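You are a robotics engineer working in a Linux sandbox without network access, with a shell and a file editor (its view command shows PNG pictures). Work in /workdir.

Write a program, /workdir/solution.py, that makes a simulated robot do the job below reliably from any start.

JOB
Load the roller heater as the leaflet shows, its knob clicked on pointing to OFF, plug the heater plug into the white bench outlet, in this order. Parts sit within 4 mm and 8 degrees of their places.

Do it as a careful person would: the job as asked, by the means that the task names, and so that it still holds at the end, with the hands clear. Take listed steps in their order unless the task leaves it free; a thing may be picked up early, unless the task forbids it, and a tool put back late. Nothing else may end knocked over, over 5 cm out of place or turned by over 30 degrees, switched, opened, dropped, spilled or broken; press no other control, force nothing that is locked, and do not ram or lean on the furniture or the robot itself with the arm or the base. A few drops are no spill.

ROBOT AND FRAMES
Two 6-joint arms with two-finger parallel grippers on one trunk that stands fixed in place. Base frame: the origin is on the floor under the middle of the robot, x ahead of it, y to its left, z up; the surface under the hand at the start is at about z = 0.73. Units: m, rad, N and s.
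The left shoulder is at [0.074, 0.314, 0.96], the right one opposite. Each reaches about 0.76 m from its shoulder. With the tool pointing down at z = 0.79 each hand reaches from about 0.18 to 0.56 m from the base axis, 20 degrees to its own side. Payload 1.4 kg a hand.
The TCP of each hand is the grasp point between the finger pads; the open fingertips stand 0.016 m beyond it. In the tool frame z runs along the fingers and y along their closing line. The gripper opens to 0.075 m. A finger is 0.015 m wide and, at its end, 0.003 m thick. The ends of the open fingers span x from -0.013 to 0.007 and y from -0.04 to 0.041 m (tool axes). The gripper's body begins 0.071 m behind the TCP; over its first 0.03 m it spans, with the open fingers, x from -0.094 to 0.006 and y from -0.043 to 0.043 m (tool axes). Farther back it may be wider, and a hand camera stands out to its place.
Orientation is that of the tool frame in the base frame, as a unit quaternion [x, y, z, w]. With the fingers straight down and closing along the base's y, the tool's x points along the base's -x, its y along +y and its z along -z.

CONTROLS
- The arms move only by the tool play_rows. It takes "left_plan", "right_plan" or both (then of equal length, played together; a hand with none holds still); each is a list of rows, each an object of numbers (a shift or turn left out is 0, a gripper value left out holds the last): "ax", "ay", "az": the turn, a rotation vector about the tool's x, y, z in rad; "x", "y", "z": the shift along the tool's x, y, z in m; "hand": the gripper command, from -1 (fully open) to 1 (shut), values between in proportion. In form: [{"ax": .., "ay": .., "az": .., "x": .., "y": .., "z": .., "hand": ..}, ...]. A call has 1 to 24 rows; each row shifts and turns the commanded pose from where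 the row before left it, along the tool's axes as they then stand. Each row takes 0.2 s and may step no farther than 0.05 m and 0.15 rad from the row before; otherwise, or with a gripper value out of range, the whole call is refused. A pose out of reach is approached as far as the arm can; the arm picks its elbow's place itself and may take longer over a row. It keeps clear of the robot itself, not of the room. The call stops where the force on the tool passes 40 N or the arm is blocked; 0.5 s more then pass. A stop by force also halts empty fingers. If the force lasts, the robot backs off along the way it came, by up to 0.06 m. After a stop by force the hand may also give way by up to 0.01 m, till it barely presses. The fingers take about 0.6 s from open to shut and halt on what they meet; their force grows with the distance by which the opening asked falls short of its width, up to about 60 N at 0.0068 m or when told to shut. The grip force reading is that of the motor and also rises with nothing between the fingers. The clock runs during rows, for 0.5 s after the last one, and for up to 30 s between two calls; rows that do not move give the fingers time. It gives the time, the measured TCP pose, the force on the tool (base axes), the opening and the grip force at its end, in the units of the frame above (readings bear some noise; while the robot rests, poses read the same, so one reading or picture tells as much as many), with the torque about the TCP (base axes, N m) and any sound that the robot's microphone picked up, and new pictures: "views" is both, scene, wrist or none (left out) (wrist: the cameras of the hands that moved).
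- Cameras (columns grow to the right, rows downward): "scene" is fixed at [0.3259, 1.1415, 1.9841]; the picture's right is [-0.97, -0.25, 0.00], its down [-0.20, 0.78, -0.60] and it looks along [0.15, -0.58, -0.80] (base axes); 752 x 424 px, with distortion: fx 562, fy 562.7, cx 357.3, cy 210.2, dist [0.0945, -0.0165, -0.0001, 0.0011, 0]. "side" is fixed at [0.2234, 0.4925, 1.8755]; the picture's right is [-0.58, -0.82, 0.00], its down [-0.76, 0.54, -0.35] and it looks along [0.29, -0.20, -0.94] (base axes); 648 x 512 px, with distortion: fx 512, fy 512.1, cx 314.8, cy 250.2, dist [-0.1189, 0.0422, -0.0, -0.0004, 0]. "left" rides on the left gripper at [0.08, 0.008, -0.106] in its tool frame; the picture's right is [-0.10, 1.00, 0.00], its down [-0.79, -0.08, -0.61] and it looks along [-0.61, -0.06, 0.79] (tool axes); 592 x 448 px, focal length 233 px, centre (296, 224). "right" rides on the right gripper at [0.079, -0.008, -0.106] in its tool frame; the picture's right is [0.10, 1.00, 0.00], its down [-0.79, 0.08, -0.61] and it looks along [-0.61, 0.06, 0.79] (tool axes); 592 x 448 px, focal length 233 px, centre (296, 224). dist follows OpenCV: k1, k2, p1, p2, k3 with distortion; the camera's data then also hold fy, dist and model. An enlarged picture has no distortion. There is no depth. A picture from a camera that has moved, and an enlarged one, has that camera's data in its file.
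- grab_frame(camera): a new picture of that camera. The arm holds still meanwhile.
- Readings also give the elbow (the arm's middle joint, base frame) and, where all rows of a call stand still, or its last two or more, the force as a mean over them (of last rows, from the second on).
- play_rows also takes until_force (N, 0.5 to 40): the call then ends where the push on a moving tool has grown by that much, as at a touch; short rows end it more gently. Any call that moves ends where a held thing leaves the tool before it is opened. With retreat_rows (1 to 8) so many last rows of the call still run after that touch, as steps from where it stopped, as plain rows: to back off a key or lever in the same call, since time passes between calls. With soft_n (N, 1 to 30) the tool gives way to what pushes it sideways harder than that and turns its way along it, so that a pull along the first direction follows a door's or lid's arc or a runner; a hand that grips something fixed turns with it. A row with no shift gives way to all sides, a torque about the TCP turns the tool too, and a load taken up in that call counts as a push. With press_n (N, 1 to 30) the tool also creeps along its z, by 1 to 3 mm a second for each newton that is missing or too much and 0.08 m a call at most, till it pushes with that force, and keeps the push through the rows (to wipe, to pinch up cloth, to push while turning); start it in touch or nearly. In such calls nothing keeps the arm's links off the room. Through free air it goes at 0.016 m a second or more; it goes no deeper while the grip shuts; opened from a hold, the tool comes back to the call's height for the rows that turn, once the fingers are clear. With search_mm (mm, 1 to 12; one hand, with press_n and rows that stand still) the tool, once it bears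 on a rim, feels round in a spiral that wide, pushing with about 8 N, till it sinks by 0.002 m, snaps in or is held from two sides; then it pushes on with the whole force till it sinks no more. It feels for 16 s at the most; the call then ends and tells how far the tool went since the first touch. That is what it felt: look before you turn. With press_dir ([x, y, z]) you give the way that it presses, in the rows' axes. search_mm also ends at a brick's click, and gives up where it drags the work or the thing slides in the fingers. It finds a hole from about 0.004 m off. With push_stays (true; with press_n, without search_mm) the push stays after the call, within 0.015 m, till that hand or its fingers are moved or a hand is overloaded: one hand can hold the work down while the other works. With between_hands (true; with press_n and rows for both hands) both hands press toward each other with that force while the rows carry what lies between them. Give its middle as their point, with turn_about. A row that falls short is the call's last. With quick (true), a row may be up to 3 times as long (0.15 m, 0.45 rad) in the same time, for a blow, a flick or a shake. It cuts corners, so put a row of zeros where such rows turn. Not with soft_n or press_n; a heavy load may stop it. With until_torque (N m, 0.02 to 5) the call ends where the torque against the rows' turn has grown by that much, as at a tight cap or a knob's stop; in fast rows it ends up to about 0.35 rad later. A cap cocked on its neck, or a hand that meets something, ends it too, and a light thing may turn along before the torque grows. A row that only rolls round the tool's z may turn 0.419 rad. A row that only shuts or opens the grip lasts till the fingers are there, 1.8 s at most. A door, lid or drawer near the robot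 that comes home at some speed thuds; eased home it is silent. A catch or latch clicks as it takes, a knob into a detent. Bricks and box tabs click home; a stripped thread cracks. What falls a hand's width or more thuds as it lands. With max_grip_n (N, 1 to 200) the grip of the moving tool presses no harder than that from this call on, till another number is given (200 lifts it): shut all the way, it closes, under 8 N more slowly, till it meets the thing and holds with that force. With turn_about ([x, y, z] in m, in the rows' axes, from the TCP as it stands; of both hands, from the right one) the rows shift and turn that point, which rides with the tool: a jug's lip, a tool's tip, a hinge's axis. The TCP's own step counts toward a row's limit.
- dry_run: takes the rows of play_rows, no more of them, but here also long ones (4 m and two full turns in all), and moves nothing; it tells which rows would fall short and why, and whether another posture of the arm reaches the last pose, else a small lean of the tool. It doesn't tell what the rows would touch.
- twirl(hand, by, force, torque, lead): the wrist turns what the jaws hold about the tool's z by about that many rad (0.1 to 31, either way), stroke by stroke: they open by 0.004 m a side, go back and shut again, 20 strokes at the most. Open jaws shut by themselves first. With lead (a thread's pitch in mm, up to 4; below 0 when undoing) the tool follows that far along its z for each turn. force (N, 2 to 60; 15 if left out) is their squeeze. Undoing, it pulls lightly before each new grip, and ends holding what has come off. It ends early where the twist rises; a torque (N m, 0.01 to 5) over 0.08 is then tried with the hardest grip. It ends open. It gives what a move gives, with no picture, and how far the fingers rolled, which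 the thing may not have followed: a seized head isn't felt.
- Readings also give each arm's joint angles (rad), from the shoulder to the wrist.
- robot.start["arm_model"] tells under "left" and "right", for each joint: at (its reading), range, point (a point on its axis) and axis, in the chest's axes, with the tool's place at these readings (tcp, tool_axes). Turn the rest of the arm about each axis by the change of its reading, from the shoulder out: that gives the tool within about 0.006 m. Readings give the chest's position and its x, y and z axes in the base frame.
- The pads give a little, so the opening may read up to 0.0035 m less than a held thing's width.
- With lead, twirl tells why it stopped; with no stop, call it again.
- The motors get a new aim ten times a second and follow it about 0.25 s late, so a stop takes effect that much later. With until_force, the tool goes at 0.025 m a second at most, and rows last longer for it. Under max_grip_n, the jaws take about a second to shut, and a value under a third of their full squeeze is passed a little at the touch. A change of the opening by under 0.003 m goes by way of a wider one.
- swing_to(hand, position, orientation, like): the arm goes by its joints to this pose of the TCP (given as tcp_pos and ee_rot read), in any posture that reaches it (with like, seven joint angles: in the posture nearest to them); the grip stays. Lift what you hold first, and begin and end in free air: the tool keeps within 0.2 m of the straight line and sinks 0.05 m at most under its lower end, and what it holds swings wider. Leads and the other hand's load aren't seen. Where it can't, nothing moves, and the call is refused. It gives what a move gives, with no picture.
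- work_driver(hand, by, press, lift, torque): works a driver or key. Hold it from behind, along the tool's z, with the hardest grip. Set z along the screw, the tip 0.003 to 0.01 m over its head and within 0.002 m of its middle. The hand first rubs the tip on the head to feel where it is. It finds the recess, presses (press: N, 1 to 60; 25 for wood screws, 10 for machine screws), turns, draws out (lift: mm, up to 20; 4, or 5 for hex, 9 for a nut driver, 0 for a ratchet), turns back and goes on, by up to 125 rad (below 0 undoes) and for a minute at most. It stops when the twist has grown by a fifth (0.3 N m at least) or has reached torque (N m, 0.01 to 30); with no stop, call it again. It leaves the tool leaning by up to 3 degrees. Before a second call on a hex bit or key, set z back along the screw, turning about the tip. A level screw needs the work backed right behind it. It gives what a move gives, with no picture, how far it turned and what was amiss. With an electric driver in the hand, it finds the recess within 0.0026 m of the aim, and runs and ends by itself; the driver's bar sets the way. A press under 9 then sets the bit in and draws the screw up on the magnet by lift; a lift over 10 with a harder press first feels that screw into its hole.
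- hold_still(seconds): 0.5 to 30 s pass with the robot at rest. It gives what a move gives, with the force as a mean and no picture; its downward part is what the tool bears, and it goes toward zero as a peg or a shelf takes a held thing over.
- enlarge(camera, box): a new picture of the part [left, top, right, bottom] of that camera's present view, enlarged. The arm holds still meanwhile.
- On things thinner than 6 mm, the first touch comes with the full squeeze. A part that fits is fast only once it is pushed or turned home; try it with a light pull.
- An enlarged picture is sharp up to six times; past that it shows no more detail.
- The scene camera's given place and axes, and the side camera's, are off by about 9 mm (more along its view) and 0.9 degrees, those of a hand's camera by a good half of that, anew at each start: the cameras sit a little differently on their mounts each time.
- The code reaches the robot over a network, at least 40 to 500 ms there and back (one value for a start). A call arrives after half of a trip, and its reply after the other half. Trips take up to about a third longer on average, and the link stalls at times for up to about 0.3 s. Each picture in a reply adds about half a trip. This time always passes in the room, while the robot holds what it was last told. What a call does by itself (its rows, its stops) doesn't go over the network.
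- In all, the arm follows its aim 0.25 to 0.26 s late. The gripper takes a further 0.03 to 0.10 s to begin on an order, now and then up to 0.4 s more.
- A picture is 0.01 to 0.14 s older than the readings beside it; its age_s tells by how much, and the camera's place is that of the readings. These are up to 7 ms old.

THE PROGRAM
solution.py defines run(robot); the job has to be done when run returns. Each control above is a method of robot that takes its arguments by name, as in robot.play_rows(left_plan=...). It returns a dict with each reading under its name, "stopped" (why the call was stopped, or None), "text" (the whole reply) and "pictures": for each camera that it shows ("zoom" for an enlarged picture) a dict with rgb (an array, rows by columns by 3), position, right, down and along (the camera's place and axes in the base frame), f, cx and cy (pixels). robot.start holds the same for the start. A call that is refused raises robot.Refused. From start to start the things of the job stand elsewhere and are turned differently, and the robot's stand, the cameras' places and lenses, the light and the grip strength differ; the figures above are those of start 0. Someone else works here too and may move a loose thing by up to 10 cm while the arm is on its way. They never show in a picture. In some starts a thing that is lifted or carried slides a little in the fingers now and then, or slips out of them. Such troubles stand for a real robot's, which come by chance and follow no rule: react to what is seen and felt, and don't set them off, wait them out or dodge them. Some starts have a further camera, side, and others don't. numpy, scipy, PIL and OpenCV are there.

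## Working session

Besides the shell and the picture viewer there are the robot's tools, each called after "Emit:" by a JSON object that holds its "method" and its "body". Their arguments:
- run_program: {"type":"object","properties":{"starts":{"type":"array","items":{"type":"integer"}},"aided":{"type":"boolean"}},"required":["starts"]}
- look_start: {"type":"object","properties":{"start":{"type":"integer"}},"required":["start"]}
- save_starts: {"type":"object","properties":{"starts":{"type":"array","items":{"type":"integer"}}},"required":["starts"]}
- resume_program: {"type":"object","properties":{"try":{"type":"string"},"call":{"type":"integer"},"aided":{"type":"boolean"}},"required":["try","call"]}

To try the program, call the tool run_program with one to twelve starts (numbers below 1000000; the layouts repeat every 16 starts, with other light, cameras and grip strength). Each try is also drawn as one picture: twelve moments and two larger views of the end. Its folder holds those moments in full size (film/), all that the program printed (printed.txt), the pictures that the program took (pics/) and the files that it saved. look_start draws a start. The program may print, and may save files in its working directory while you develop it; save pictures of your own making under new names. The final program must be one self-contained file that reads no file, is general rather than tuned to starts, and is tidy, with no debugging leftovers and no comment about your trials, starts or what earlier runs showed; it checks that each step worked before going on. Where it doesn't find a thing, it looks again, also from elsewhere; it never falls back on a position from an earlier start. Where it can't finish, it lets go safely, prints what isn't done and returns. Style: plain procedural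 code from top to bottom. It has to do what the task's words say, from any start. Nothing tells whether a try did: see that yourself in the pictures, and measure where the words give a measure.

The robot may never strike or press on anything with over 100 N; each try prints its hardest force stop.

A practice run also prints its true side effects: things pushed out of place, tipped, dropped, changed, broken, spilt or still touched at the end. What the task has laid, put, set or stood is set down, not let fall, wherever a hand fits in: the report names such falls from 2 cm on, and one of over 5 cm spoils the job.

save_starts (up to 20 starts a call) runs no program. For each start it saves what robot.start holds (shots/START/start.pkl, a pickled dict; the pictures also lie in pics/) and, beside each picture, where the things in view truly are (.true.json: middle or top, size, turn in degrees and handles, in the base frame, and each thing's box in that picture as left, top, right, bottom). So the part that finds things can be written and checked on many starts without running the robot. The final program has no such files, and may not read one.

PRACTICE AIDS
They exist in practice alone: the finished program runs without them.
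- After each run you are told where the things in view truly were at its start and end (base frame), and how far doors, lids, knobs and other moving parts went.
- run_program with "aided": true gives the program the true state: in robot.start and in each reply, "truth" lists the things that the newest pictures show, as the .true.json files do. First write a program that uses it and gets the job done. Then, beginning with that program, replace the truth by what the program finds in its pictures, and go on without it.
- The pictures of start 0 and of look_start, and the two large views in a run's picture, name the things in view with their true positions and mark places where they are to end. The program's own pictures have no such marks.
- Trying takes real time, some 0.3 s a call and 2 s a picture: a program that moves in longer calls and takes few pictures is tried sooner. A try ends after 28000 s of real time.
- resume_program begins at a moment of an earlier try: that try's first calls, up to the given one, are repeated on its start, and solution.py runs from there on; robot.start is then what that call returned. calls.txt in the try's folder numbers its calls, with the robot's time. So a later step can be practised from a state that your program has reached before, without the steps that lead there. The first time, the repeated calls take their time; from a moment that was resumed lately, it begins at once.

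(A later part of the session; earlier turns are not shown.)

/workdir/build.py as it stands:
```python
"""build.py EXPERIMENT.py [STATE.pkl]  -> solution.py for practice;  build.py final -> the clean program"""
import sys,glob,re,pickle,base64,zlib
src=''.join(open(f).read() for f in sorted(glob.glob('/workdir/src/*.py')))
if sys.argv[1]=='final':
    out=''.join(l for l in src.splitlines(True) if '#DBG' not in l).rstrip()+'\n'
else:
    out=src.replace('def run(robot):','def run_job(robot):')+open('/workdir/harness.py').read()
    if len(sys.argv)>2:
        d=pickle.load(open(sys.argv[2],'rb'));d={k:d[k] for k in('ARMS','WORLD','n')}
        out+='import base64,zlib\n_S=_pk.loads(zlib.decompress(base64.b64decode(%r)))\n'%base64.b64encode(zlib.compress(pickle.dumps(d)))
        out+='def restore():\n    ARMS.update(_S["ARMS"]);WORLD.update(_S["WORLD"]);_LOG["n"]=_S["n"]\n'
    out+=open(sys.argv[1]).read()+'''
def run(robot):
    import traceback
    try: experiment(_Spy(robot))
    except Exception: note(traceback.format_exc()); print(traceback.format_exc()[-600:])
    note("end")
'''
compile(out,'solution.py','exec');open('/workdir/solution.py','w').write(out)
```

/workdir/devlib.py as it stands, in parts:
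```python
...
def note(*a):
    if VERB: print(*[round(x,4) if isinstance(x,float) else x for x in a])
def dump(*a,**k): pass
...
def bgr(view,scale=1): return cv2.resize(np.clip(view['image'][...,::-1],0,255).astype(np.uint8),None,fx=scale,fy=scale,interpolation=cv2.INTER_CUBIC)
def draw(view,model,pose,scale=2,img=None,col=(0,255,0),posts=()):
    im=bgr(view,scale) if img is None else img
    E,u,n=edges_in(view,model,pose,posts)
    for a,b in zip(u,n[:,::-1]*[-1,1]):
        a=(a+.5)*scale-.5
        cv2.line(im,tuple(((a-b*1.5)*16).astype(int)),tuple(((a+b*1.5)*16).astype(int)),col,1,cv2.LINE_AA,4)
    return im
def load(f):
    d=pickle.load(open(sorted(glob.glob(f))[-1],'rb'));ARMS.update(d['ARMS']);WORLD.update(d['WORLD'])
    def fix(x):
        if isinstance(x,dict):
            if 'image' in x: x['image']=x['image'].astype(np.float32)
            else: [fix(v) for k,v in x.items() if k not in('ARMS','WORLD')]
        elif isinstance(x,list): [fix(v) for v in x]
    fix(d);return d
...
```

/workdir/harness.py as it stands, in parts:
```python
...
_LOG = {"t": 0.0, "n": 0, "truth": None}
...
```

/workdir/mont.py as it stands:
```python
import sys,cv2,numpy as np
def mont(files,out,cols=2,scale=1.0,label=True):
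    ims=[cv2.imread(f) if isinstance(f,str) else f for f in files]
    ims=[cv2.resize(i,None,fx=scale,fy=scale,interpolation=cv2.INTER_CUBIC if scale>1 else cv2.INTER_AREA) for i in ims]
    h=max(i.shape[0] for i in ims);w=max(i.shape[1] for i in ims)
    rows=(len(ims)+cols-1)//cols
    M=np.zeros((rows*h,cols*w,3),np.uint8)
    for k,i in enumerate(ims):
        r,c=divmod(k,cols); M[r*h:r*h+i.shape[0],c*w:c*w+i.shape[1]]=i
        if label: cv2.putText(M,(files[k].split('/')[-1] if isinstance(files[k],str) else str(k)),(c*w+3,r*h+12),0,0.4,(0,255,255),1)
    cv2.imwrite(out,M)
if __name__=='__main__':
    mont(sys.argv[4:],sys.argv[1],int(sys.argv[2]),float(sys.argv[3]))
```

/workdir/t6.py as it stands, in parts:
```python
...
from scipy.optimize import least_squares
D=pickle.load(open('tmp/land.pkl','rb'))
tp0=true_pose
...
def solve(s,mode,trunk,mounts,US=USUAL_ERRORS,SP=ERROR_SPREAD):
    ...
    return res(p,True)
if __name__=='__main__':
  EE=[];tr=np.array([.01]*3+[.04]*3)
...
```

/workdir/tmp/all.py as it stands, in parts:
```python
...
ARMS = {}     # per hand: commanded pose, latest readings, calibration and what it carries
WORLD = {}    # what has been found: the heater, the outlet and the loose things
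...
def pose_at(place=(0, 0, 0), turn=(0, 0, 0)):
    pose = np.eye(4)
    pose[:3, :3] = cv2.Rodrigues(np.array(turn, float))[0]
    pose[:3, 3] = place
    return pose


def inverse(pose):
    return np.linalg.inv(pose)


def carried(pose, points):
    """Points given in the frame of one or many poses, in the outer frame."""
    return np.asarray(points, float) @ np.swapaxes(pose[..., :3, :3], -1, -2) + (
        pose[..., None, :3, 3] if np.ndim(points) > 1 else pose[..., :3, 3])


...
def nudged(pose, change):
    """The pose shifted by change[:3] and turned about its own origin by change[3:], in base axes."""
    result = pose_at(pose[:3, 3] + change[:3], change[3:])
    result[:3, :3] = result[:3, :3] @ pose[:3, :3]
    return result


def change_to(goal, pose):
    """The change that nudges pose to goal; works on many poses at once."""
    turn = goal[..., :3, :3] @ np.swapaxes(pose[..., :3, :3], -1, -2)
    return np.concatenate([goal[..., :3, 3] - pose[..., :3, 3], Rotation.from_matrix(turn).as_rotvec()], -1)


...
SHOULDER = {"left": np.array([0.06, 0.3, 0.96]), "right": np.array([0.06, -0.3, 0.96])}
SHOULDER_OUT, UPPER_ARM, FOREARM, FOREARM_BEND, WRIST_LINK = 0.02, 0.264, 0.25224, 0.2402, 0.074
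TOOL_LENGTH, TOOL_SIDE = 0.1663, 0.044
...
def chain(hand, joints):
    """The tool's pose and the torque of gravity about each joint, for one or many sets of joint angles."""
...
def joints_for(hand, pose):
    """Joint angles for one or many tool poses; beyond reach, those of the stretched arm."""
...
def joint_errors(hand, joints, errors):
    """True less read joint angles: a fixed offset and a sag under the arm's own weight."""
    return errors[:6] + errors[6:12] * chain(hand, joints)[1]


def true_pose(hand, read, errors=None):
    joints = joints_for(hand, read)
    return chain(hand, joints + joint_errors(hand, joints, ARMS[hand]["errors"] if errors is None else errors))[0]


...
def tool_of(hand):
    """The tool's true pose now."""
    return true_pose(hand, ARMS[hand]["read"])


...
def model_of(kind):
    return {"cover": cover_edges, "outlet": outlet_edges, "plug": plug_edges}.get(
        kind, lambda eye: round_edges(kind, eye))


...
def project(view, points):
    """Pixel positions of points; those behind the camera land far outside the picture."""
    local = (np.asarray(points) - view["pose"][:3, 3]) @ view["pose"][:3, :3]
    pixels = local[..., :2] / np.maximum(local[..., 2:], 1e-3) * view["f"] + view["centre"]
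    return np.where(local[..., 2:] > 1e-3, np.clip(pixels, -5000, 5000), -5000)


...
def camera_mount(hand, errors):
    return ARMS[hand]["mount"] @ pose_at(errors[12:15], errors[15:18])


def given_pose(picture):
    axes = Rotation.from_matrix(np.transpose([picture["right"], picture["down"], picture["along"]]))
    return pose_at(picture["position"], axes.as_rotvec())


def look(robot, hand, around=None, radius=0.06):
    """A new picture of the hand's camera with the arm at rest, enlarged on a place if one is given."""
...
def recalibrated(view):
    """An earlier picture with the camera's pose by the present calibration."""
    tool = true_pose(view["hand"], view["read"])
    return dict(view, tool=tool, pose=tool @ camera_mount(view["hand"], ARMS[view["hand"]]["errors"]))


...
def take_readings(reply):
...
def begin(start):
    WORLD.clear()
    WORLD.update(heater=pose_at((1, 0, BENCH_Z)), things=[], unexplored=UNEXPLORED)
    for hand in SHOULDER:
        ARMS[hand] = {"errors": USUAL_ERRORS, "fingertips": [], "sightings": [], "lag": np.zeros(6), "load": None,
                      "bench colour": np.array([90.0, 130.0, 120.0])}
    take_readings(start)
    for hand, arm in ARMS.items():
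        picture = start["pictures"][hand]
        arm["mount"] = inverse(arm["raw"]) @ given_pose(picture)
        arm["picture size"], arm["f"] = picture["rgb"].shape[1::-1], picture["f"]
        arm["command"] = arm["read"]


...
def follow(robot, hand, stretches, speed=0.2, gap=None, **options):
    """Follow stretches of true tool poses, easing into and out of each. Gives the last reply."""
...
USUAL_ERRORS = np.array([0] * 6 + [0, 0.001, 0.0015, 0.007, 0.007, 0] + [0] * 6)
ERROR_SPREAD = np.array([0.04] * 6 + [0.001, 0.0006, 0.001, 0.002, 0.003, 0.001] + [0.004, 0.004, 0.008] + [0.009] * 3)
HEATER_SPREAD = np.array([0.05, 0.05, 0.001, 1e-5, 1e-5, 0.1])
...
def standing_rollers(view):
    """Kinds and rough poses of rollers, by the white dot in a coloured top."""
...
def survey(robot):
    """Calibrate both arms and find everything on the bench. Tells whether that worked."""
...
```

```bash
cd /workdir; cat > t7.py <<'E'
from devlib import *
import devlib
D=pickle.load(open('tmp/land.pkl','rb'))
G=devlib.__dict__
NAMES=['UPPER_ARM','FOREARM','WRIST_LINK','SHOULDER_OUT','sy','tz','tpitch','hscale','rscale','focal','hz']
SIG=dict(UPPER_ARM=.003,FOREARM=.003,WRIST_LINK=.003,SHOULDER_OUT=.003,sy=.003,tz=.005,tpitch=.02,hscale=.01,rscale=.01,focal=.01,hz=.002)
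NOM={k:G[k] for k in NAMES[:4]}
def make(s):
    o=D[s];A=o['ARMS'];S=o['S'];H0=o['heater'];ARMS.update(A)
    hands=np.array([x['hand'] for x in S]);reads=np.array([x['read'] for x in S]);loc=np.array([x['local'] for x in S]);true=np.array([x['true'] for x in S])
    Q={h:joints_for(h,reads[hands==h]) for h in A};HS={h:[np.array(p) for p in zip(*A[h]['sightings'])] for h in A};QH={h:joints_for(h,HS[h][0]) for h in A}
    C=np.zeros((len(S),4,4))
    for h in A: C[hands==h]=true_pose(h,reads[hands==h])@camera_mount(h,A[h]['errors'])
    Cov=np.array([c[:3,:3]@x['C']@c[:3,:3].T+np.eye(3)*.0007**2 for c,x in zip(C,S)]);W=np.swapaxes(np.linalg.cholesky(inverse(Cov)),1,2)
    def res(p,g,SP,tr):
        ARMS.update(A);G.update({k:NOM[k]+g[k] for k in NOM})
        E={'left':p[:18]*SP+USUAL_ERRORS,'right':p[18:36]*SP+USUAL_ERRORS};H=nudged(H0,p[36:42]*HEATER_SPREAD)
        T=p[42:48]*tr+[0,0,g['tz'],0,g['tpitch'],0];c=pose_at((0,0,.96));r=[p[:36],p[42:],p[[39,40]],[(H[2,3]-.73-g['hz'])/.0005]];m=np.zeros((len(S),3));hh=[]
        for h,e in E.items():
            X=nudged(c,T)@inverse(c)@pose_at((0,g['sy']*(1 if h=='left' else -1),0));M=camera_mount(h,e)
            cam=lambda q:X@chain(h,q+joint_errors(h,q,e))[0]@M
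            k=hands==h;sc=np.array([1,1,1+g['focal']]);m[k]=(W[k]@((cam(Q[h])@np.c_[loc[k]*(1+g['rscale'])*sc,np.ones(k.sum())][:,:,None])[:,:3,0]-true[k])[:,:,None])[:,:,0]
            _,cams,seen,wt=HS[h];L=inverse(cam(QH[h]))@H;L[:,:3,3]/=(1+g['hscale'])*sc
            hh.append((wt@change_to(cams@L,seen)[:,:,None])[:,:,0])
            for tips,dirs in A[h]['fingertips']:
                l=carried(inverse(M),tips)/sc;r.append((l[:,:2]/l[:,2:]-dirs).ravel()/.001)
        G.update(NOM)
        return np.concatenate(r),m,np.vstack(hh)
    p0=np.r_[(A['left']['errors']-USUAL_ERRORS)/ERROR_SPREAD,(A['right']['errors']-USUAL_ERRORS)/ERROR_SPREAD,np.zeros(12)]
    return res,p0,S
M={s:make(s) for s in D}
def fit(names,tr,SP=ERROR_SPREAD,its=7):
    g={k:0. for k in NAMES};P={s:M[s][1].copy() for s in D}
    for it in range(its):
        As=np.eye(len(names));bs=-np.array([g[k]/SIG[k] for k in names]);keep={};cost=0;MM={}
        for s in D:
            f=lambda p,g:np.concatenate([x.ravel() for x in M[s][0](p,g,SP,tr)])
            a,m,h=M[s][0](P[s],g,SP,tr);r=f(P[s],g);sc=4 if it>2 else 400
            w=np.r_[np.ones(len(a)),np.repeat(1/(1+(m**2).mean(1)/sc),3),np.repeat(1/(1+(h**2).mean(1)/sc),6)]
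            cost+=(a**2).sum()+12*np.log1p((m**2).mean(1)/4).sum()+24*np.log1p((h**2).mean(1)/4).sum();MM[s]=(m,h)
            J=np.stack([(f(P[s]+1e-4*e,g)-r)/1e-4 for e in np.eye(48)]+[(f(P[s],{**g,k:g[k]+1e-4*SIG[k]})-r)/1e-4 for k in names],1)
            A=J.T@(J*w[:,None]);b=-J.T@(w*r);A[36:42,36:42]+=1e-6*np.eye(6);K=np.linalg.solve(A[:48,:48],np.c_[A[:48,48:],b[:48]]);keep[s]=K
            As=As+A[48:,48:]-A[48:,:48]@K[:,:-1];bs=bs+b[48:]-A[48:,:48]@K[:,-1]
        d=np.linalg.solve(As,bs) if names else np.zeros(0)
        for k,x in zip(names,d): g[k]+=x*SIG[k]
        for s in D: P[s]+=keep[s][:,-1]-keep[s][:,:-1]@d
    E=np.vstack([P[s][:36].reshape(2,18)*SP+USUAL_ERRORS for s in D])
    print(round(cost),{k:round(float(g[k])*1e3,1) for k in names},'trunk sd',np.std([P[s][42:]*tr for s in D],0)*1e3);print('   ',np.round(E.mean(0)*1e3,1),np.round(E.std(0)*1e3,1))
    return g,P,MM
if __name__=='__main__':
    tr=np.array([.01,.01,0,0,0,.04])
    fit([],tr);fit(['tz','tpitch'],tr);fit(['hscale','rscale','focal','hz'],tr);g,P,MM=fit(NAMES,tr);fit(NAMES,np.array([.01,.01,.003,.01,.01,.04]))
    for s in (1,7,8): print(s,[(x['hand'][0],x['iv'],x['id'],np.round(m).tolist()) for x,m in zip(M[s][2],MM[s][0]) if np.abs(m).max()>5])
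E
time python t7.py
```

```text
5153 {} trunk sd [ 5.976  1.73   0.     0.     0.    21.257]
    [ -7.9 -11.2   1.7  11.4   0.5   4.7   0.    1.    1.5   6.9  10.9   0.   -1.2   1.2   1.6   0.2  -0.9  -1.5] [21.7 11.8 13.3 39.2 25.3 33.   0.   0.3  0.6  1.7  1.7  0.   3.4  3.5  7.   5.8  6.3  4.1]
3881 {'tz': -3.5, 'tpitch': -16.2} trunk sd [ 5.871  1.732  0.     0.     0.    20.797]
    [-8.8  2.5  8.5 13.3  0.9  7.8  0.   1.   1.6  7.6 12.7  0.  -1.7  1.5  1.7  2.3  1.7 -0.3] [21.6  8.2 11.  39.  25.3 32.1  0.   0.3  0.5  1.9  1.7  0.   3.5  3.4  7.   5.8  6.3  4. ]
4781 {'hscale': 2.7, 'rscale': 7.5, 'focal': -7.9, 'hz': -0.5} trunk sd [ 5.954  1.756  0.     0.     0.    21.151]
    [ -8.2 -10.6   2.5  11.4   0.7   4.2   0.    1.    1.5   6.9  10.5   0.   -1.2   1.2   2.9   0.1  -1.   -1.4] [21.7 12.4 13.5 39.5 25.3 32.9  0.   0.4  0.6  1.8  1.6  0.   3.4  3.4  7.   5.7  6.3  4.1]
3543 {'UPPER_ARM': -1.3, 'FOREARM': 0.4, 'WRIST_LINK': 0.2, 'SHOULDER_OUT': -1.0, 'sy': -0.1, 'tz': -0.2, 'tpitch': -15.9, 'hscale': -1.4, 'rscale': 5.6, 'focal': -3.9, 'hz': 0.4} trunk sd [ 5.869  1.674  0.     0.     0.    20.752]
    [-9.   8.2  7.7  9.1  0.9  7.9  0.   0.9  1.4  7.  11.9  0.  -1.6  1.5  2.5  2.5  1.5 -0.5] [21.7  9.  11.7 39.6 25.3 32.1  0.   0.3  0.5  2.3  1.8  0.   3.6  3.4  7.   5.8  6.7  4. ]
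3283 {'UPPER_ARM': -1.3, 'FOREARM': 0.3, 'WRIST_LINK': 0.2, 'SHOULDER_OUT': -1.2, 'sy': -0.1, 'tz': -0.3, 'tpitch': -14.8, 'hscale': -1.6, 'rscale': 5.5, 'focal': -3.8, 'hz': 0.4} trunk sd [ 6.123  1.439  1.344  3.377  3.65  20.959]
    [-8.9  7.3  7.8  9.3  1.   8.   0.   0.9  1.4  6.9 11.8  0.  -1.6  1.5  2.5  2.6  1.4 -0.5] [21.5 10.3 11.3 40.4 25.9 32.4  0.   0.3  0.5  2.3  1.5  0.   3.5  3.5  6.9  5.7  6.4  3.9]
1 [('r', 20, ('medium', np.int64(2)), [14.0, 20.0, 3.0]), ('r', 20, ('small', np.int64(0)), [15.0, 18.0, 3.0]), ('r', 20, ('small', np.int64(3)), [17.0, 16.0, 3.0]), ('r', 20, ('small', np.int64(1)), [16.0, 20.0, 3.0]), ('r', 22, ('medium', np.int64(0)), [-29.0, -15.0, -2.0])]
7 [('r', 20, ('large', np.int64(1)), [12.0, 12.0, 3.0]), ('r', 20, ('large', np.int64(2)), [13.0, 10.0, 2.0]), ('r', 20, ('medium', np.int64(0)), [13.0, 10.0, 2.0]), ('r', 20, ('medium', np.int64(1)), [12.0, 10.0, 2.0]), ('r', 20, ('small', np.int64(1)), [13.0, 7.0, 1.0]), ('r', 20, ('small', np.int64(2)), [12.0, 9.0, 1.0]), ('r', 20, ('small', np.int64(3)), [12.0, 8.0, -2.0])]
8 [('r', 20, ('small', np.int64(0)), [25.0, 19.0, 2.0]), ('r', 20, ('small', np.int64(1)), [22.0, 24.0, 1.0]), ('r', 22, ('small', np.int64(3)), [-30.0, -10.0, 0.0])]
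real	2m1.333s
user	2m2.093s
sys	0m0.061s
```

```bash
cd /workdir; cat > t2.py <<'E'
from devlib import *
for s in (0,1,3,4,7,8):
    d=load(f'runs/010_start{s}/d*survey.pkl')
    for i in (20,22):
        v=d['views'][i]
        if v: print(s,i,joints_for('right',v['read']),v['read'][:3,3])
d=load(f'runs/010_start8/d*survey.pkl')
ims=[]
for i in (19,20,21,22):
    v=recalibrated(d['views'][i]);im=bgr(v,1)
    for t in WORLD['things']: draw(v,model_of(t['kind']),t['pose'],1,im)
    ims.append(im[::-1,::-1].copy())
mont(ims,'tmp/a.png',2,1)
E
python t2.py; grep -vE "seen|sight" runs/010_start8/log.txt | tail -8 | cut -c1-250; sed -n 50,58p runs/010_start8/calls.txt | cut -c1-200
```

```text
0 20 [0.608 0.936 2.615 1.352 0.023 0.033] [ 0.472 -0.007  0.961]
0 22 [0.398 0.492 1.881 1.394 0.024 0.038] [ 0.382 -0.159  0.967]
1 20 [ 0.599  0.913  2.543  1.279 -0.026  0.09 ] [ 0.483 -0.012  0.955]
1 22 [ 0.39   0.485  1.895  1.358 -0.019  0.098] [ 0.396 -0.161  0.971]
3 20 [0.584 0.909 2.546 1.298 0.012 0.038] [ 0.481 -0.017  0.957]
3 22 [0.368 0.488 1.896 1.38  0.017 0.043] [ 0.392 -0.167  0.971]
4 20 [0.589 0.904 2.548 1.305 0.007 0.023] [ 0.479 -0.017  0.96 ]
4 22 [0.373 0.48  1.891 1.373 0.008 0.029] [ 0.393 -0.167  0.973]
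7 20 [ 0.593  0.934  2.587  1.311  0.032 -0.018] [ 0.481 -0.011  0.956]
7 22 [ 0.379  0.491  1.889  1.365  0.035 -0.01 ] [ 0.393 -0.162  0.968]
8 20 [ 0.592  0.903  2.553  1.28  -0.016  0.058] [ 0.486 -0.014  0.963]
8 22 [ 0.376  0.489  1.909  1.362 -0.013  0.066] [ 0.4   -0.165  0.973]
  83.6 #42 c11 crept 0.0026
 111.8 #58 c41 survey False []
 111.8 #58 c41 left [ -7.79   2.77  15.64  37.73 -15.48  10.65   0.     0.42   1.12   8.55   7.56   0.    -3.47  -6.55   9.33  -3.85  -0.23  -1.15]
 111.8 #58 c41 right [-24.13  10.46  13.46  75.14  16.01 -48.54   0.     1.08   1.45   7.32   8.05   0.     0.36   2.46  -2.93   6.07  10.03   0.58]
 111.8 #58 c41 end
50 99.3 s enlarge
51 105.1 s play_rows
52 105.1 s grab_frame
53 107.4 s play_rows
54 107.5 s grab_frame
55 109.6 s play_rows
56 109.7 s grab_frame
57 111.8 s play_rows
58 111.9 s grab_frame
```

View /workdir/tmp/a.png

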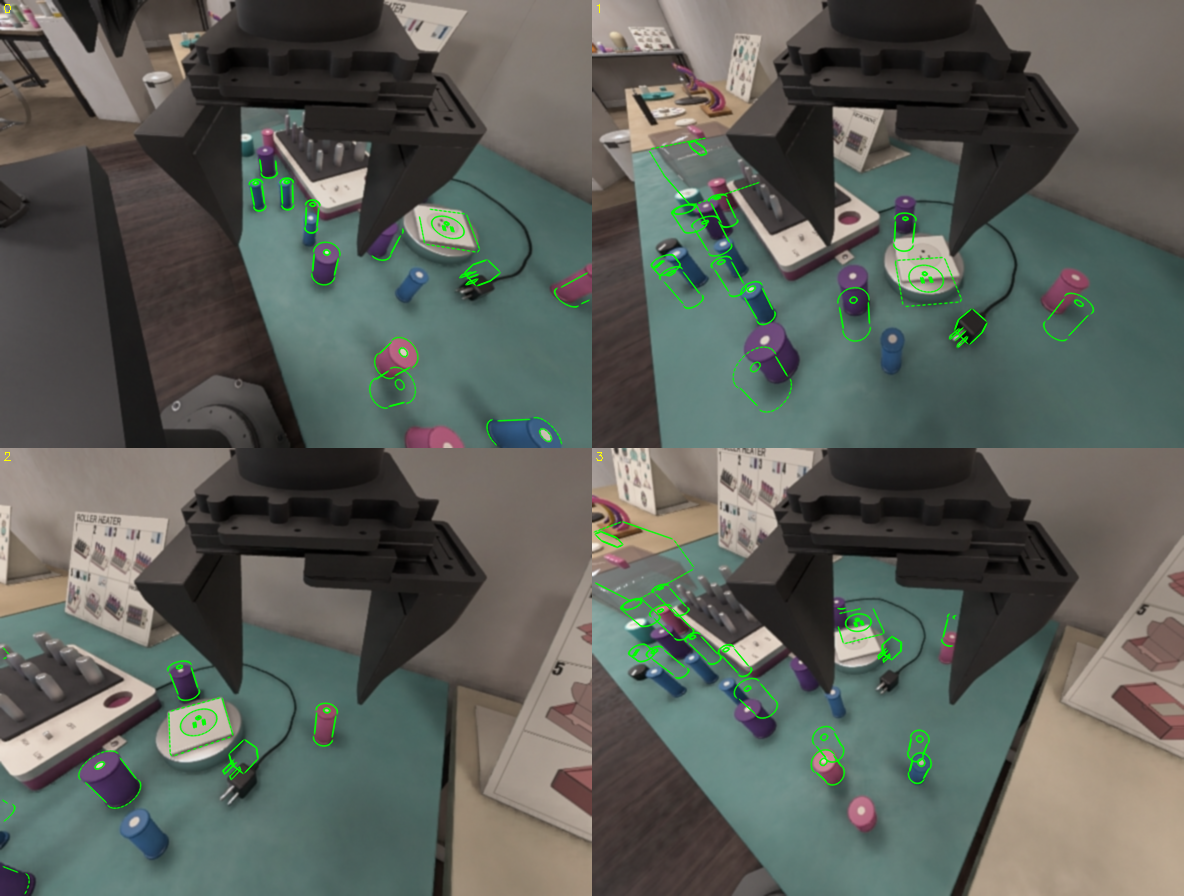

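```bash
cd /workdir; cat > t2.py <<'E'
from devlib import *
import devlib;devlib.VERB=False
for s in (8,1,7,4,6):
    d=load(f'runs/010_start{s}/d*survey.pkl');F=sorted(glob.glob(f'runs/010_start{s}/pics/*_right.json'))[1:5]
    for i,f in zip((19,20,21,22),F):
        j=json.load(open(f));v=d['views'][i]
        print(s,i,f[-14:],j.get('age_s'),change_to(given_pose(j),v['read']@ARMS['right']['mount'])*1e3,chain('right',joints_for('right',v['read']))[1])
print(j.keys())
E
python t2.py
```

```text
8 19 067_right.json 0.039 [-1.179  0.949  0.102 -1.954 -1.373  2.415] [ 0.     9.374 -5.305  0.258  0.007 -0.   ]
8 20 069_right.json 0.02 [-0.195 -0.341 -0.53  -0.733 -0.179 -3.234] [ 0.    11.8   -5.393  0.579  0.01   0.   ]
8 21 071_right.json 0.024 [ 0.73  -0.059  0.327 -0.9   -4.353 -3.189] [ 0.    11.855 -5.375  0.568  0.009  0.   ]
8 22 074_right.json 0.029 [ 0.04   1.    -0.289 -2.165  0.465  2.059] [ 0.     8.973 -5.143  0.094  0.008  0.   ]
1 19 064_right.json 0.023 [-0.539  0.735 -0.094 -0.341 -4.484  2.665] [ 0.     9.484 -5.286  0.24   0.01  -0.   ]
1 20 067_right.json 0.021 [ 0.058 -0.524 -1.184 -4.231  1.801 -1.624] [ 0.    11.85  -5.395  0.551  0.015  0.   ]
1 21 069_right.json 0.03 [ 0.033 -0.454 -0.033 -0.756  0.287 -2.215] [ 0.    11.835 -5.392  0.584  0.017 -0.   ]
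1 22 071_right.json 0.052 [-0.367  0.813 -0.206 -1.476 -0.671  1.29 ] [ 0.     8.939 -5.138  0.085  0.012  0.   ]
7 19 067_right.json 0.041 [-0.491  0.635 -0.58   2.168  0.244  1.6  ] [ 0.     9.45  -5.281  0.235 -0.024 -0.   ]
7 20 069_right.json 0.022 [ 0.217 -0.59  -0.457  2.028 -1.873 -3.272] [ 0.    11.906 -5.346  0.537 -0.019  0.   ]
7 21 071_right.json 0.041 [ 0.155 -0.787  0.043 -0.955 -1.422 -1.292] [ 0.    11.83  -5.38   0.565 -0.02   0.   ]
7 22 074_right.json 0.032 [-0.92   0.088 -1.058 -2.194  5.039  1.765] [ 0.     8.955 -5.111  0.053 -0.022  0.   ]
4 19 064_right.json 0.047 [-0.828 -0.076  0.225 -0.848  0.599  0.99 ] [ 0.     9.364 -5.268  0.224 -0.008  0.   ]
4 20 067_right.json 0.023 [ 0.198 -0.681  0.665  2.864 -3.235 -2.555] [ 0.    11.764 -5.355  0.533 -0.004 -0.   ]
4 21 069_right.json 0.043 [-0.272 -0.28  -0.063 -1.073  1.982 -3.473] [ 0.    11.782 -5.356  0.543 -0.004 -0.   ]
4 22 071_right.json 0.054 [-0.626 -0.238 -0.149 -1.955  6.059  2.262] [ 0.     8.88  -5.115  0.062 -0.005  0.   ]
6 19 064_right.json 0.022 [ 0.129 -0.14  -0.169 -0.536 -1.464  2.608] [ 0.     9.341 -5.235  0.187 -0.01  -0.   ]
6 20 067_right.json 0.026 [ 0.988 -0.879 -0.377 -0.286  0.649 -2.335] [ 0.    11.769 -5.319  0.519 -0.006 -0.   ]
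6 21 069_right.json 0.042 [ 0.114 -0.939 -0.12  -1.5    0.583 -1.607] [ 0.    11.764 -5.317  0.512 -0.005  0.   ]
6 22 071_right.json 0.045 [-0.076  0.289 -0.362  1.33  -1.475  1.227] [ 0.     8.926 -5.051 -0.009 -0.007  0.   ]
dict_keys(['position', 'right', 'down', 'along', 'f', 'cx', 'cy', 'age_s'])
```

```bash
cd /workdir; for s in 1 7 4 6; do sed -n 50,54p runs/010_start$s/calls.txt | tr '\n' ';'; echo; done; cat > ex/e3.py <<'E'
def experiment(robot):
    restore();V=[]
    for k in range(4):
        r=robot.grab_frame(camera="right");V.append(r["pictures"]["right"]);note(r["pictures"]["right"]["position"], r.keys())
        r=robot.hold_still(seconds=0.5);note(r["right_joint angles"])
    dump("x",V=V)
E
python build.py ex/e3.py runs/010_start8/d0058_world.pkl
```

```text
50 100.6 s grab_frame;51 102.9 s play_rows;52 103.0 s grab_frame;53 105.3 s play_rows;54 105.5 s grab_frame;
50 105.5 s enlarge;51 109.3 s play_rows;52 109.5 s grab_frame;53 112.0 s play_rows;54 112.2 s grab_frame;
50 98.5 s grab_frame;51 100.9 s play_rows;52 101.0 s grab_frame;53 103.1 s play_rows;54 103.2 s grab_frame;
50 94.4 s grab_frame;51 96.7 s play_rows;52 96.7 s grab_frame;53 98.8 s play_rows;54 98.9 s grab_frame;
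```

Emit:
{"method": "resume_program", "body": {"try": "010_start8", "call": 53}}

```text
start 8: the program ran to its end; ended at 111 s after 8 calls; force stops 0; side effects: none; picture: runs/011_start8/film.png
truly, at the start (base frame, m): large heated roller middle [0.459, 0.346, 0.761], turned 177.0 degrees; large heated roller middle [0.402, 0.06, 0.761], turned 6.0 degrees; large heated roller middle [0.687, 0.092, 0.761], turned 43.0 degrees; large heated roller middle [0.511, 0.048, 0.761], turned -140.0 degrees; medium heated roller middle [0.685, -0.169, 0.761], turned 67.0 degrees; medium heated roller middle [0.39, -0.086, 0.761], turned 54.0 degrees; medium heated roller middle [0.361, -0.156, 0.761], turned -59.0 degrees; medium heated roller middle [0.505, 0.417, 0.761], turned -25.0 degrees; small heated roller middle [0.481, -0.036, 0.761], turned -66.0 degrees; small heated roller middle [0.423, 0.127, 0.761], turned -8.0 degrees; small heated roller middle [0.388, 0.258, 0.761], turned 16.0 degrees; small heated roller middle [0.44, -0.198, 0.761], turned -159.0 degrees; small heated roller middle [0.436, 0.229, 0.761], turned -37.0 degrees; roller pin pot middle [0.457, 0.454, 0.752], turned 116.0 degrees; clear roller cover middle [0.568, 0.66, 0.779], turned -92.0 degrees; heat knob middle [0.385, 0.362, 0.739], turned 123.0 degrees
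truly, at the end (base frame, m): large heated roller middle [0.459, 0.346, 0.761], turned 177.0 degrees; large heated roller middle [0.402, 0.06, 0.761], turned 6.0 degrees; large heated roller middle [0.687, 0.092, 0.761], turned 43.0 degrees; large heated roller middle [0.511, 0.048, 0.761], turned -140.0 degrees; medium heated roller middle [0.685, -0.169, 0.761], turned 67.0 degrees; medium heated roller middle [0.39, -0.086, 0.761], turned 54.0 degrees; medium heated roller middle [0.361, -0.156, 0.761], turned -59.0 degrees; medium heated roller middle [0.505, 0.417, 0.761], turned -25.0 degrees; small heated roller middle [0.481, -0.036, 0.761], turned -66.0 degrees; small heated roller middle [0.423, 0.127, 0.761], turned -8.0 degrees; small heated roller middle [0.388, 0.258, 0.761], turned 16.0 degrees; small heated roller middle [0.44, -0.198, 0.761], turned -159.0 degrees; small heated roller middle [0.436, 0.229, 0.761], turned -37.0 degrees; roller pin pot middle [0.457, 0.454, 0.752], turned 116.0 degrees; clear roller cover middle [0.568, 0.66, 0.779], turned -92.0 degrees; heat knob middle [0.385, 0.362, 0.739], turned 123.0 degrees
```

```bash
cd /workdir; cut -c1-150 runs/011_start8/log.txt; cat > t2.py <<'E'
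from devlib import *
V=pickle.load(open(glob.glob('runs/011_start8/d*x.pkl')[0],'rb'))['V']
d=load('runs/010_start8/d*survey.pkl')
g=lambda a:np.float32(a).mean(2)[230:440,150:450]
for p in V: print(p['age_s'] if 'age_s' in p else '',p['position'],cv2.phaseCorrelate(g(V[-1]['rgb']),g(p['rgb'])))
print(cv2.phaseCorrelate(g(V[-1]['rgb']),g(d['views'][20]['image'])))
E
python t2.py
```

```text
   0.0 #59 c1 [ 0.39 -0.08  1.03] dict_keys(['stopped', 'text', 'taken', 'pictures'])
 107.6 #60 c1 [0.592, 0.899, 0.0, 0.59, 1.272, 1.59, 0.061]
 107.6 #61 c1 [ 0.39 -0.08  1.03] dict_keys(['stopped', 'text', 'taken', 'pictures'])
 108.9 #62 c1 [0.592, 0.899, 0.0, 0.59, 1.272, 1.59, 0.061]
 108.9 #63 c1 [ 0.39 -0.08  1.03] dict_keys(['stopped', 'text', 'taken', 'pictures'])
 110.1 #64 c1 [0.592, 0.899, 0.0, 0.59, 1.272, 1.59, 0.061]
 110.1 #65 c1 [ 0.39 -0.08  1.03] dict_keys(['stopped', 'text', 'taken', 'pictures'])
 111.3 #66 c1 [0.592, 0.899, 0.0, 0.588, 1.272, 1.59, 0.061]
 111.3 #66 c1 end
0.041 [ 0.393 -0.079  1.032] ((-0.11194789478741995, -0.18975324411343308), 0.41096469502390165)
0.042 [ 0.394 -0.078  1.033] ((-0.01676576108704353, 0.11618803326985017), 1.0050345638651907)
0.024 [ 0.394 -0.078  1.034] ((0.004456444343190924, 0.06301354879643384), 1.0009091327808521)
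0.039 [ 0.394 -0.078  1.034] ((2.842170943040401e-14, 0.0), 1.0000000000013525)
((-0.08880846421678257, -0.21487760571217507), 0.4153943821235939)
```

```bash
cd /workdir; cat > t2.py <<'E'
from t7 import *
import t7
devlib.VERB=False
for k in list(D):
    if k not in (1,7,8,4): del D[k]
tr=np.array([.01,.01,.002,.003,.003,.04]);g,P,MM=fit(['tz','tpitch'],tr)
from scipy.optimize import least_squares
for s in D:
    d=load(f'runs/010_start{s}/d*survey.pkl');p=P[s];e=p[18:36]*ERROR_SPREAD+USUAL_ERRORS;ARMS['right']['errors']=e
    c=pose_at((0,0,.96));X=nudged(c,p[42:48]*tr+[0,0,g['tz'],0,g['tpitch'],0])@inverse(c)
    for i in (19,20,21,22):
        v=recalibrated(d['views'][i]);v['pose']=X@v['pose'];U=[];Pt=[]
        for kind,q in standing_rollers(v):
            T=min([np.array(x['centre']) for x in TR[s] if kind in x['name']],key=lambda c:np.linalg.norm(c[:2]-q[:2,3]))
            if np.linalg.norm(T[:2]-q[:2,3])<.04: U.append(project(v,q[:3,3]+[0,0,.062]));Pt.append(T+[0,0,.031])
        if len(U)<3: continue
        q0=joints_for('right',v['read']);q0=q0+joint_errors('right',q0,e)
        f=lambda x:np.r_[(project(dict(v,pose=X@chain('right',q0+x)[0]@camera_mount('right',e)),np.array(Pt))-U).ravel(),x/.05]
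        r=least_squares(f,np.zeros(6),loss='soft_l1');print(s,i,len(U),np.round(r.x*1e3),np.round(np.median(np.abs(r.fun[:-6])),2))
E
python t2.py
```

```text
1519 {'tz': -5.1, 'tpitch': -13.8} trunk sd [2.998 1.176 0.698 1.87  2.195 3.91 ]
    [-17.   -6.4   4.1  39.3 -15.4  -9.6   0.    1.4   1.4   7.2  12.1   0.   -2.3   2.2   1.2   0.8   3.3  -0.1] [ 8.5 10.2  9.8 42.8 25.4 43.1  0.   0.3  0.2  0.8  1.5  0.   4.7  3.7  5.4  6.   5.2  2.8]
1 19 7 [-7. -0.  2.  1.  6. -8.] 0.38
1 20 8 [ -6.   1. -28.  12.  10. -11.] 1.66
1 22 4 [ 12. -13.  33. -16.  -9.  14.] 0.54
4 19 7 [-1. 10. 14.  8. -2.  3.] 0.32
4 20 10 [ -5.   3.  10.   7.   9. -11.] 1.19
4 21 6 [ 10.  -8.  -4.  10. -11.   5.] 2.47
4 22 8 [-6.  8. 17. 14.  3. -6.] 0.29
7 19 13 [ 23.  -1.   6.   5. -25.  33.] 1.24
7 20 12 [-17.   0. -23.   9.  35. -20.] 1.38
7 21 7 [  3.  -6.  -1.   8. -10.  10.] 0.21
7 22 6 [-2.  2.  0. -2.  0. -2.] 0.19
8 19 5 [  9.  -0.   6.   6. -10.  15.] 0.14
8 20 7 [  3.  17. -23.  21.  -0.   7.] 1.34
8 21 5 [ 15. -12.  -5.   6. -24.  12.] 0.94
8 22 4 [  2. -18.  34. -17.  -3.   7.] 0.22
```

```bash
cd /workdir; cat > ex/e3.py <<'E'
def experiment(robot):
    restore();V=[];take_readings(robot.start);a=ARMS["right"];a["command"]=a["read"];P=tool_of("right");q=joints_for("right",P)
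    V.append(look(robot,"right"))
    for dq in ([-.3,0,0,0,0,0],[0,-.42,-.65,.1,0,0],[0,0,0,-.3,0,0],[0,0,-.3,0,0,0],[0,-.2,0,0,0,0]):
        follow(robot,"right",[chain("right",np.linspace(q,q+dq,8))[0][1:]])
        V.append(look(robot,"right"))
        follow(robot,"right",[chain("right",np.linspace(q+dq,q,8))[0][1:]])
        V.append(look(robot,"right"));note(_LOG["reply"]["text"][:300])
    dump("x",V=V)
E
python build.py ex/e3.py runs/010_start8/d0058_world.pkl
```

```text
(no output)
```

Emit:
{"method": "resume_program", "body": {"try": "010_start8", "call": 53}}

```text
start 8: the program ran to its end; ended at 126 s after 21 calls; force stops 0; side effects: none; picture: runs/012_start8/film.png
truly, at the start (base frame, m): large heated roller middle [0.459, 0.346, 0.761], turned 177.0 degrees; large heated roller middle [0.402, 0.06, 0.761], turned 6.0 degrees; large heated roller middle [0.687, 0.092, 0.761], turned 43.0 degrees; large heated roller middle [0.511, 0.048, 0.761], turned -140.0 degrees; medium heated roller middle [0.685, -0.169, 0.761], turned 67.0 degrees; medium heated roller middle [0.39, -0.086, 0.761], turned 54.0 degrees; medium heated roller middle [0.361, -0.156, 0.761], turned -59.0 degrees; medium heated roller middle [0.505, 0.417, 0.761], turned -25.0 degrees; small heated roller middle [0.481, -0.036, 0.761], turned -66.0 degrees; small heated roller middle [0.423, 0.127, 0.761], turned -8.0 degrees; small heated roller middle [0.388, 0.258, 0.761], turned 16.0 degrees; small heated roller middle [0.44, -0.198, 0.761], turned -159.0 degrees; small heated roller middle [0.436, 0.229, 0.761], turned -37.0 degrees; roller pin pot middle [0.457, 0.454, 0.752], turned 116.0 degrees; clear roller cover middle [0.568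, 0.66, 0.779], turned -92.0 degrees; heat knob middle [0.385, 0.362, 0.739], turned 123.0 degrees
truly, at the end (base frame, m): large heated roller middle [0.459, 0.346, 0.761], turned 177.0 degrees; large heated roller middle [0.402, 0.06, 0.761], turned 6.0 degrees; large heated roller middle [0.687, 0.092, 0.761], turned 43.0 degrees; large heated roller middle [0.511, 0.048, 0.761], turned -140.0 degrees; medium heated roller middle [0.685, -0.169, 0.761], turned 67.0 degrees; medium heated roller middle [0.39, -0.086, 0.761], turned 54.0 degrees; medium heated roller middle [0.361, -0.156, 0.761], turned -59.0 degrees; medium heated roller middle [0.505, 0.417, 0.761], turned -25.0 degrees; small heated roller middle [0.481, -0.036, 0.761], turned -66.0 degrees; small heated roller middle [0.423, 0.127, 0.761], turned -8.0 degrees; small heated roller middle [0.388, 0.258, 0.761], turned 16.0 degrees; small heated roller middle [0.44, -0.198, 0.761], turned -159.0 degrees; small heated roller middle [0.436, 0.229, 0.761], turned -37.0 degrees; roller pin pot middle [0.457, 0.454, 0.752], turned 116.0 degrees; clear roller cover middle [0.568, 0.66, 0.779], turned -92.0 degrees; heat knob middle [0.385, 0.362, 0.739], turned 123.0 degrees
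```

```bash
cd /workdir; cat > t2.py <<'E'
from devlib import *
V=load('runs/012_start8/d*x.pkl')['V']
g=lambda a:np.float32(a).mean(2)[250:440,150:450].copy()
for v in V[::2]: print(change_to(v['read'],V[0]['read'])*1e3,cv2.phaseCorrelate(g(V[0]['image']),g(v['image'])))
mont([bgr(v)[::-1,::-1].copy() for v in V[:6:2]],'tmp/a.png',3,1)
E
python t2.py; head -8 runs/012_start8/log.txt | cut -c1-300
```

```text
[0. 0. 0. 0. 0. 0.] ((0.0, 1.4210854715202004e-14), 1.000000000012442)
[ 3.298 -0.906  0.8    1.325  0.753 -8.102] ((-0.13952726234398938, 0.1156082500184965), 0.5429898688528273)
[-1.619 -2.767  0.9   -2.984  1.63  -5.116] ((0.10128957976911579, 0.06730260080520623), 0.5482178219159444)
[ 1.332  0.401  2.3    5.019 -0.677 -0.839] ((0.014775322627741616, 0.11936831854858099), 0.474131666554345)
[ 1.087 -0.833  3.8   -1.187 -0.311 -3.056] ((-0.11755481987506755, 0.08715907181758098), 0.583466821776496)
[-0.179 -0.132  7.     7.267 -6.168 -3.838] ((-0.07945949829124288, 0.1823890170102942), 0.506800857782364)
 110.9 #63 c1 taken
 115.2 #67 c1 taken
 118.7 #71 c1 taken
 122.1 #75 c1 taken
 125.7 #79 c1 taken
 125.7 #79 c1 end
```

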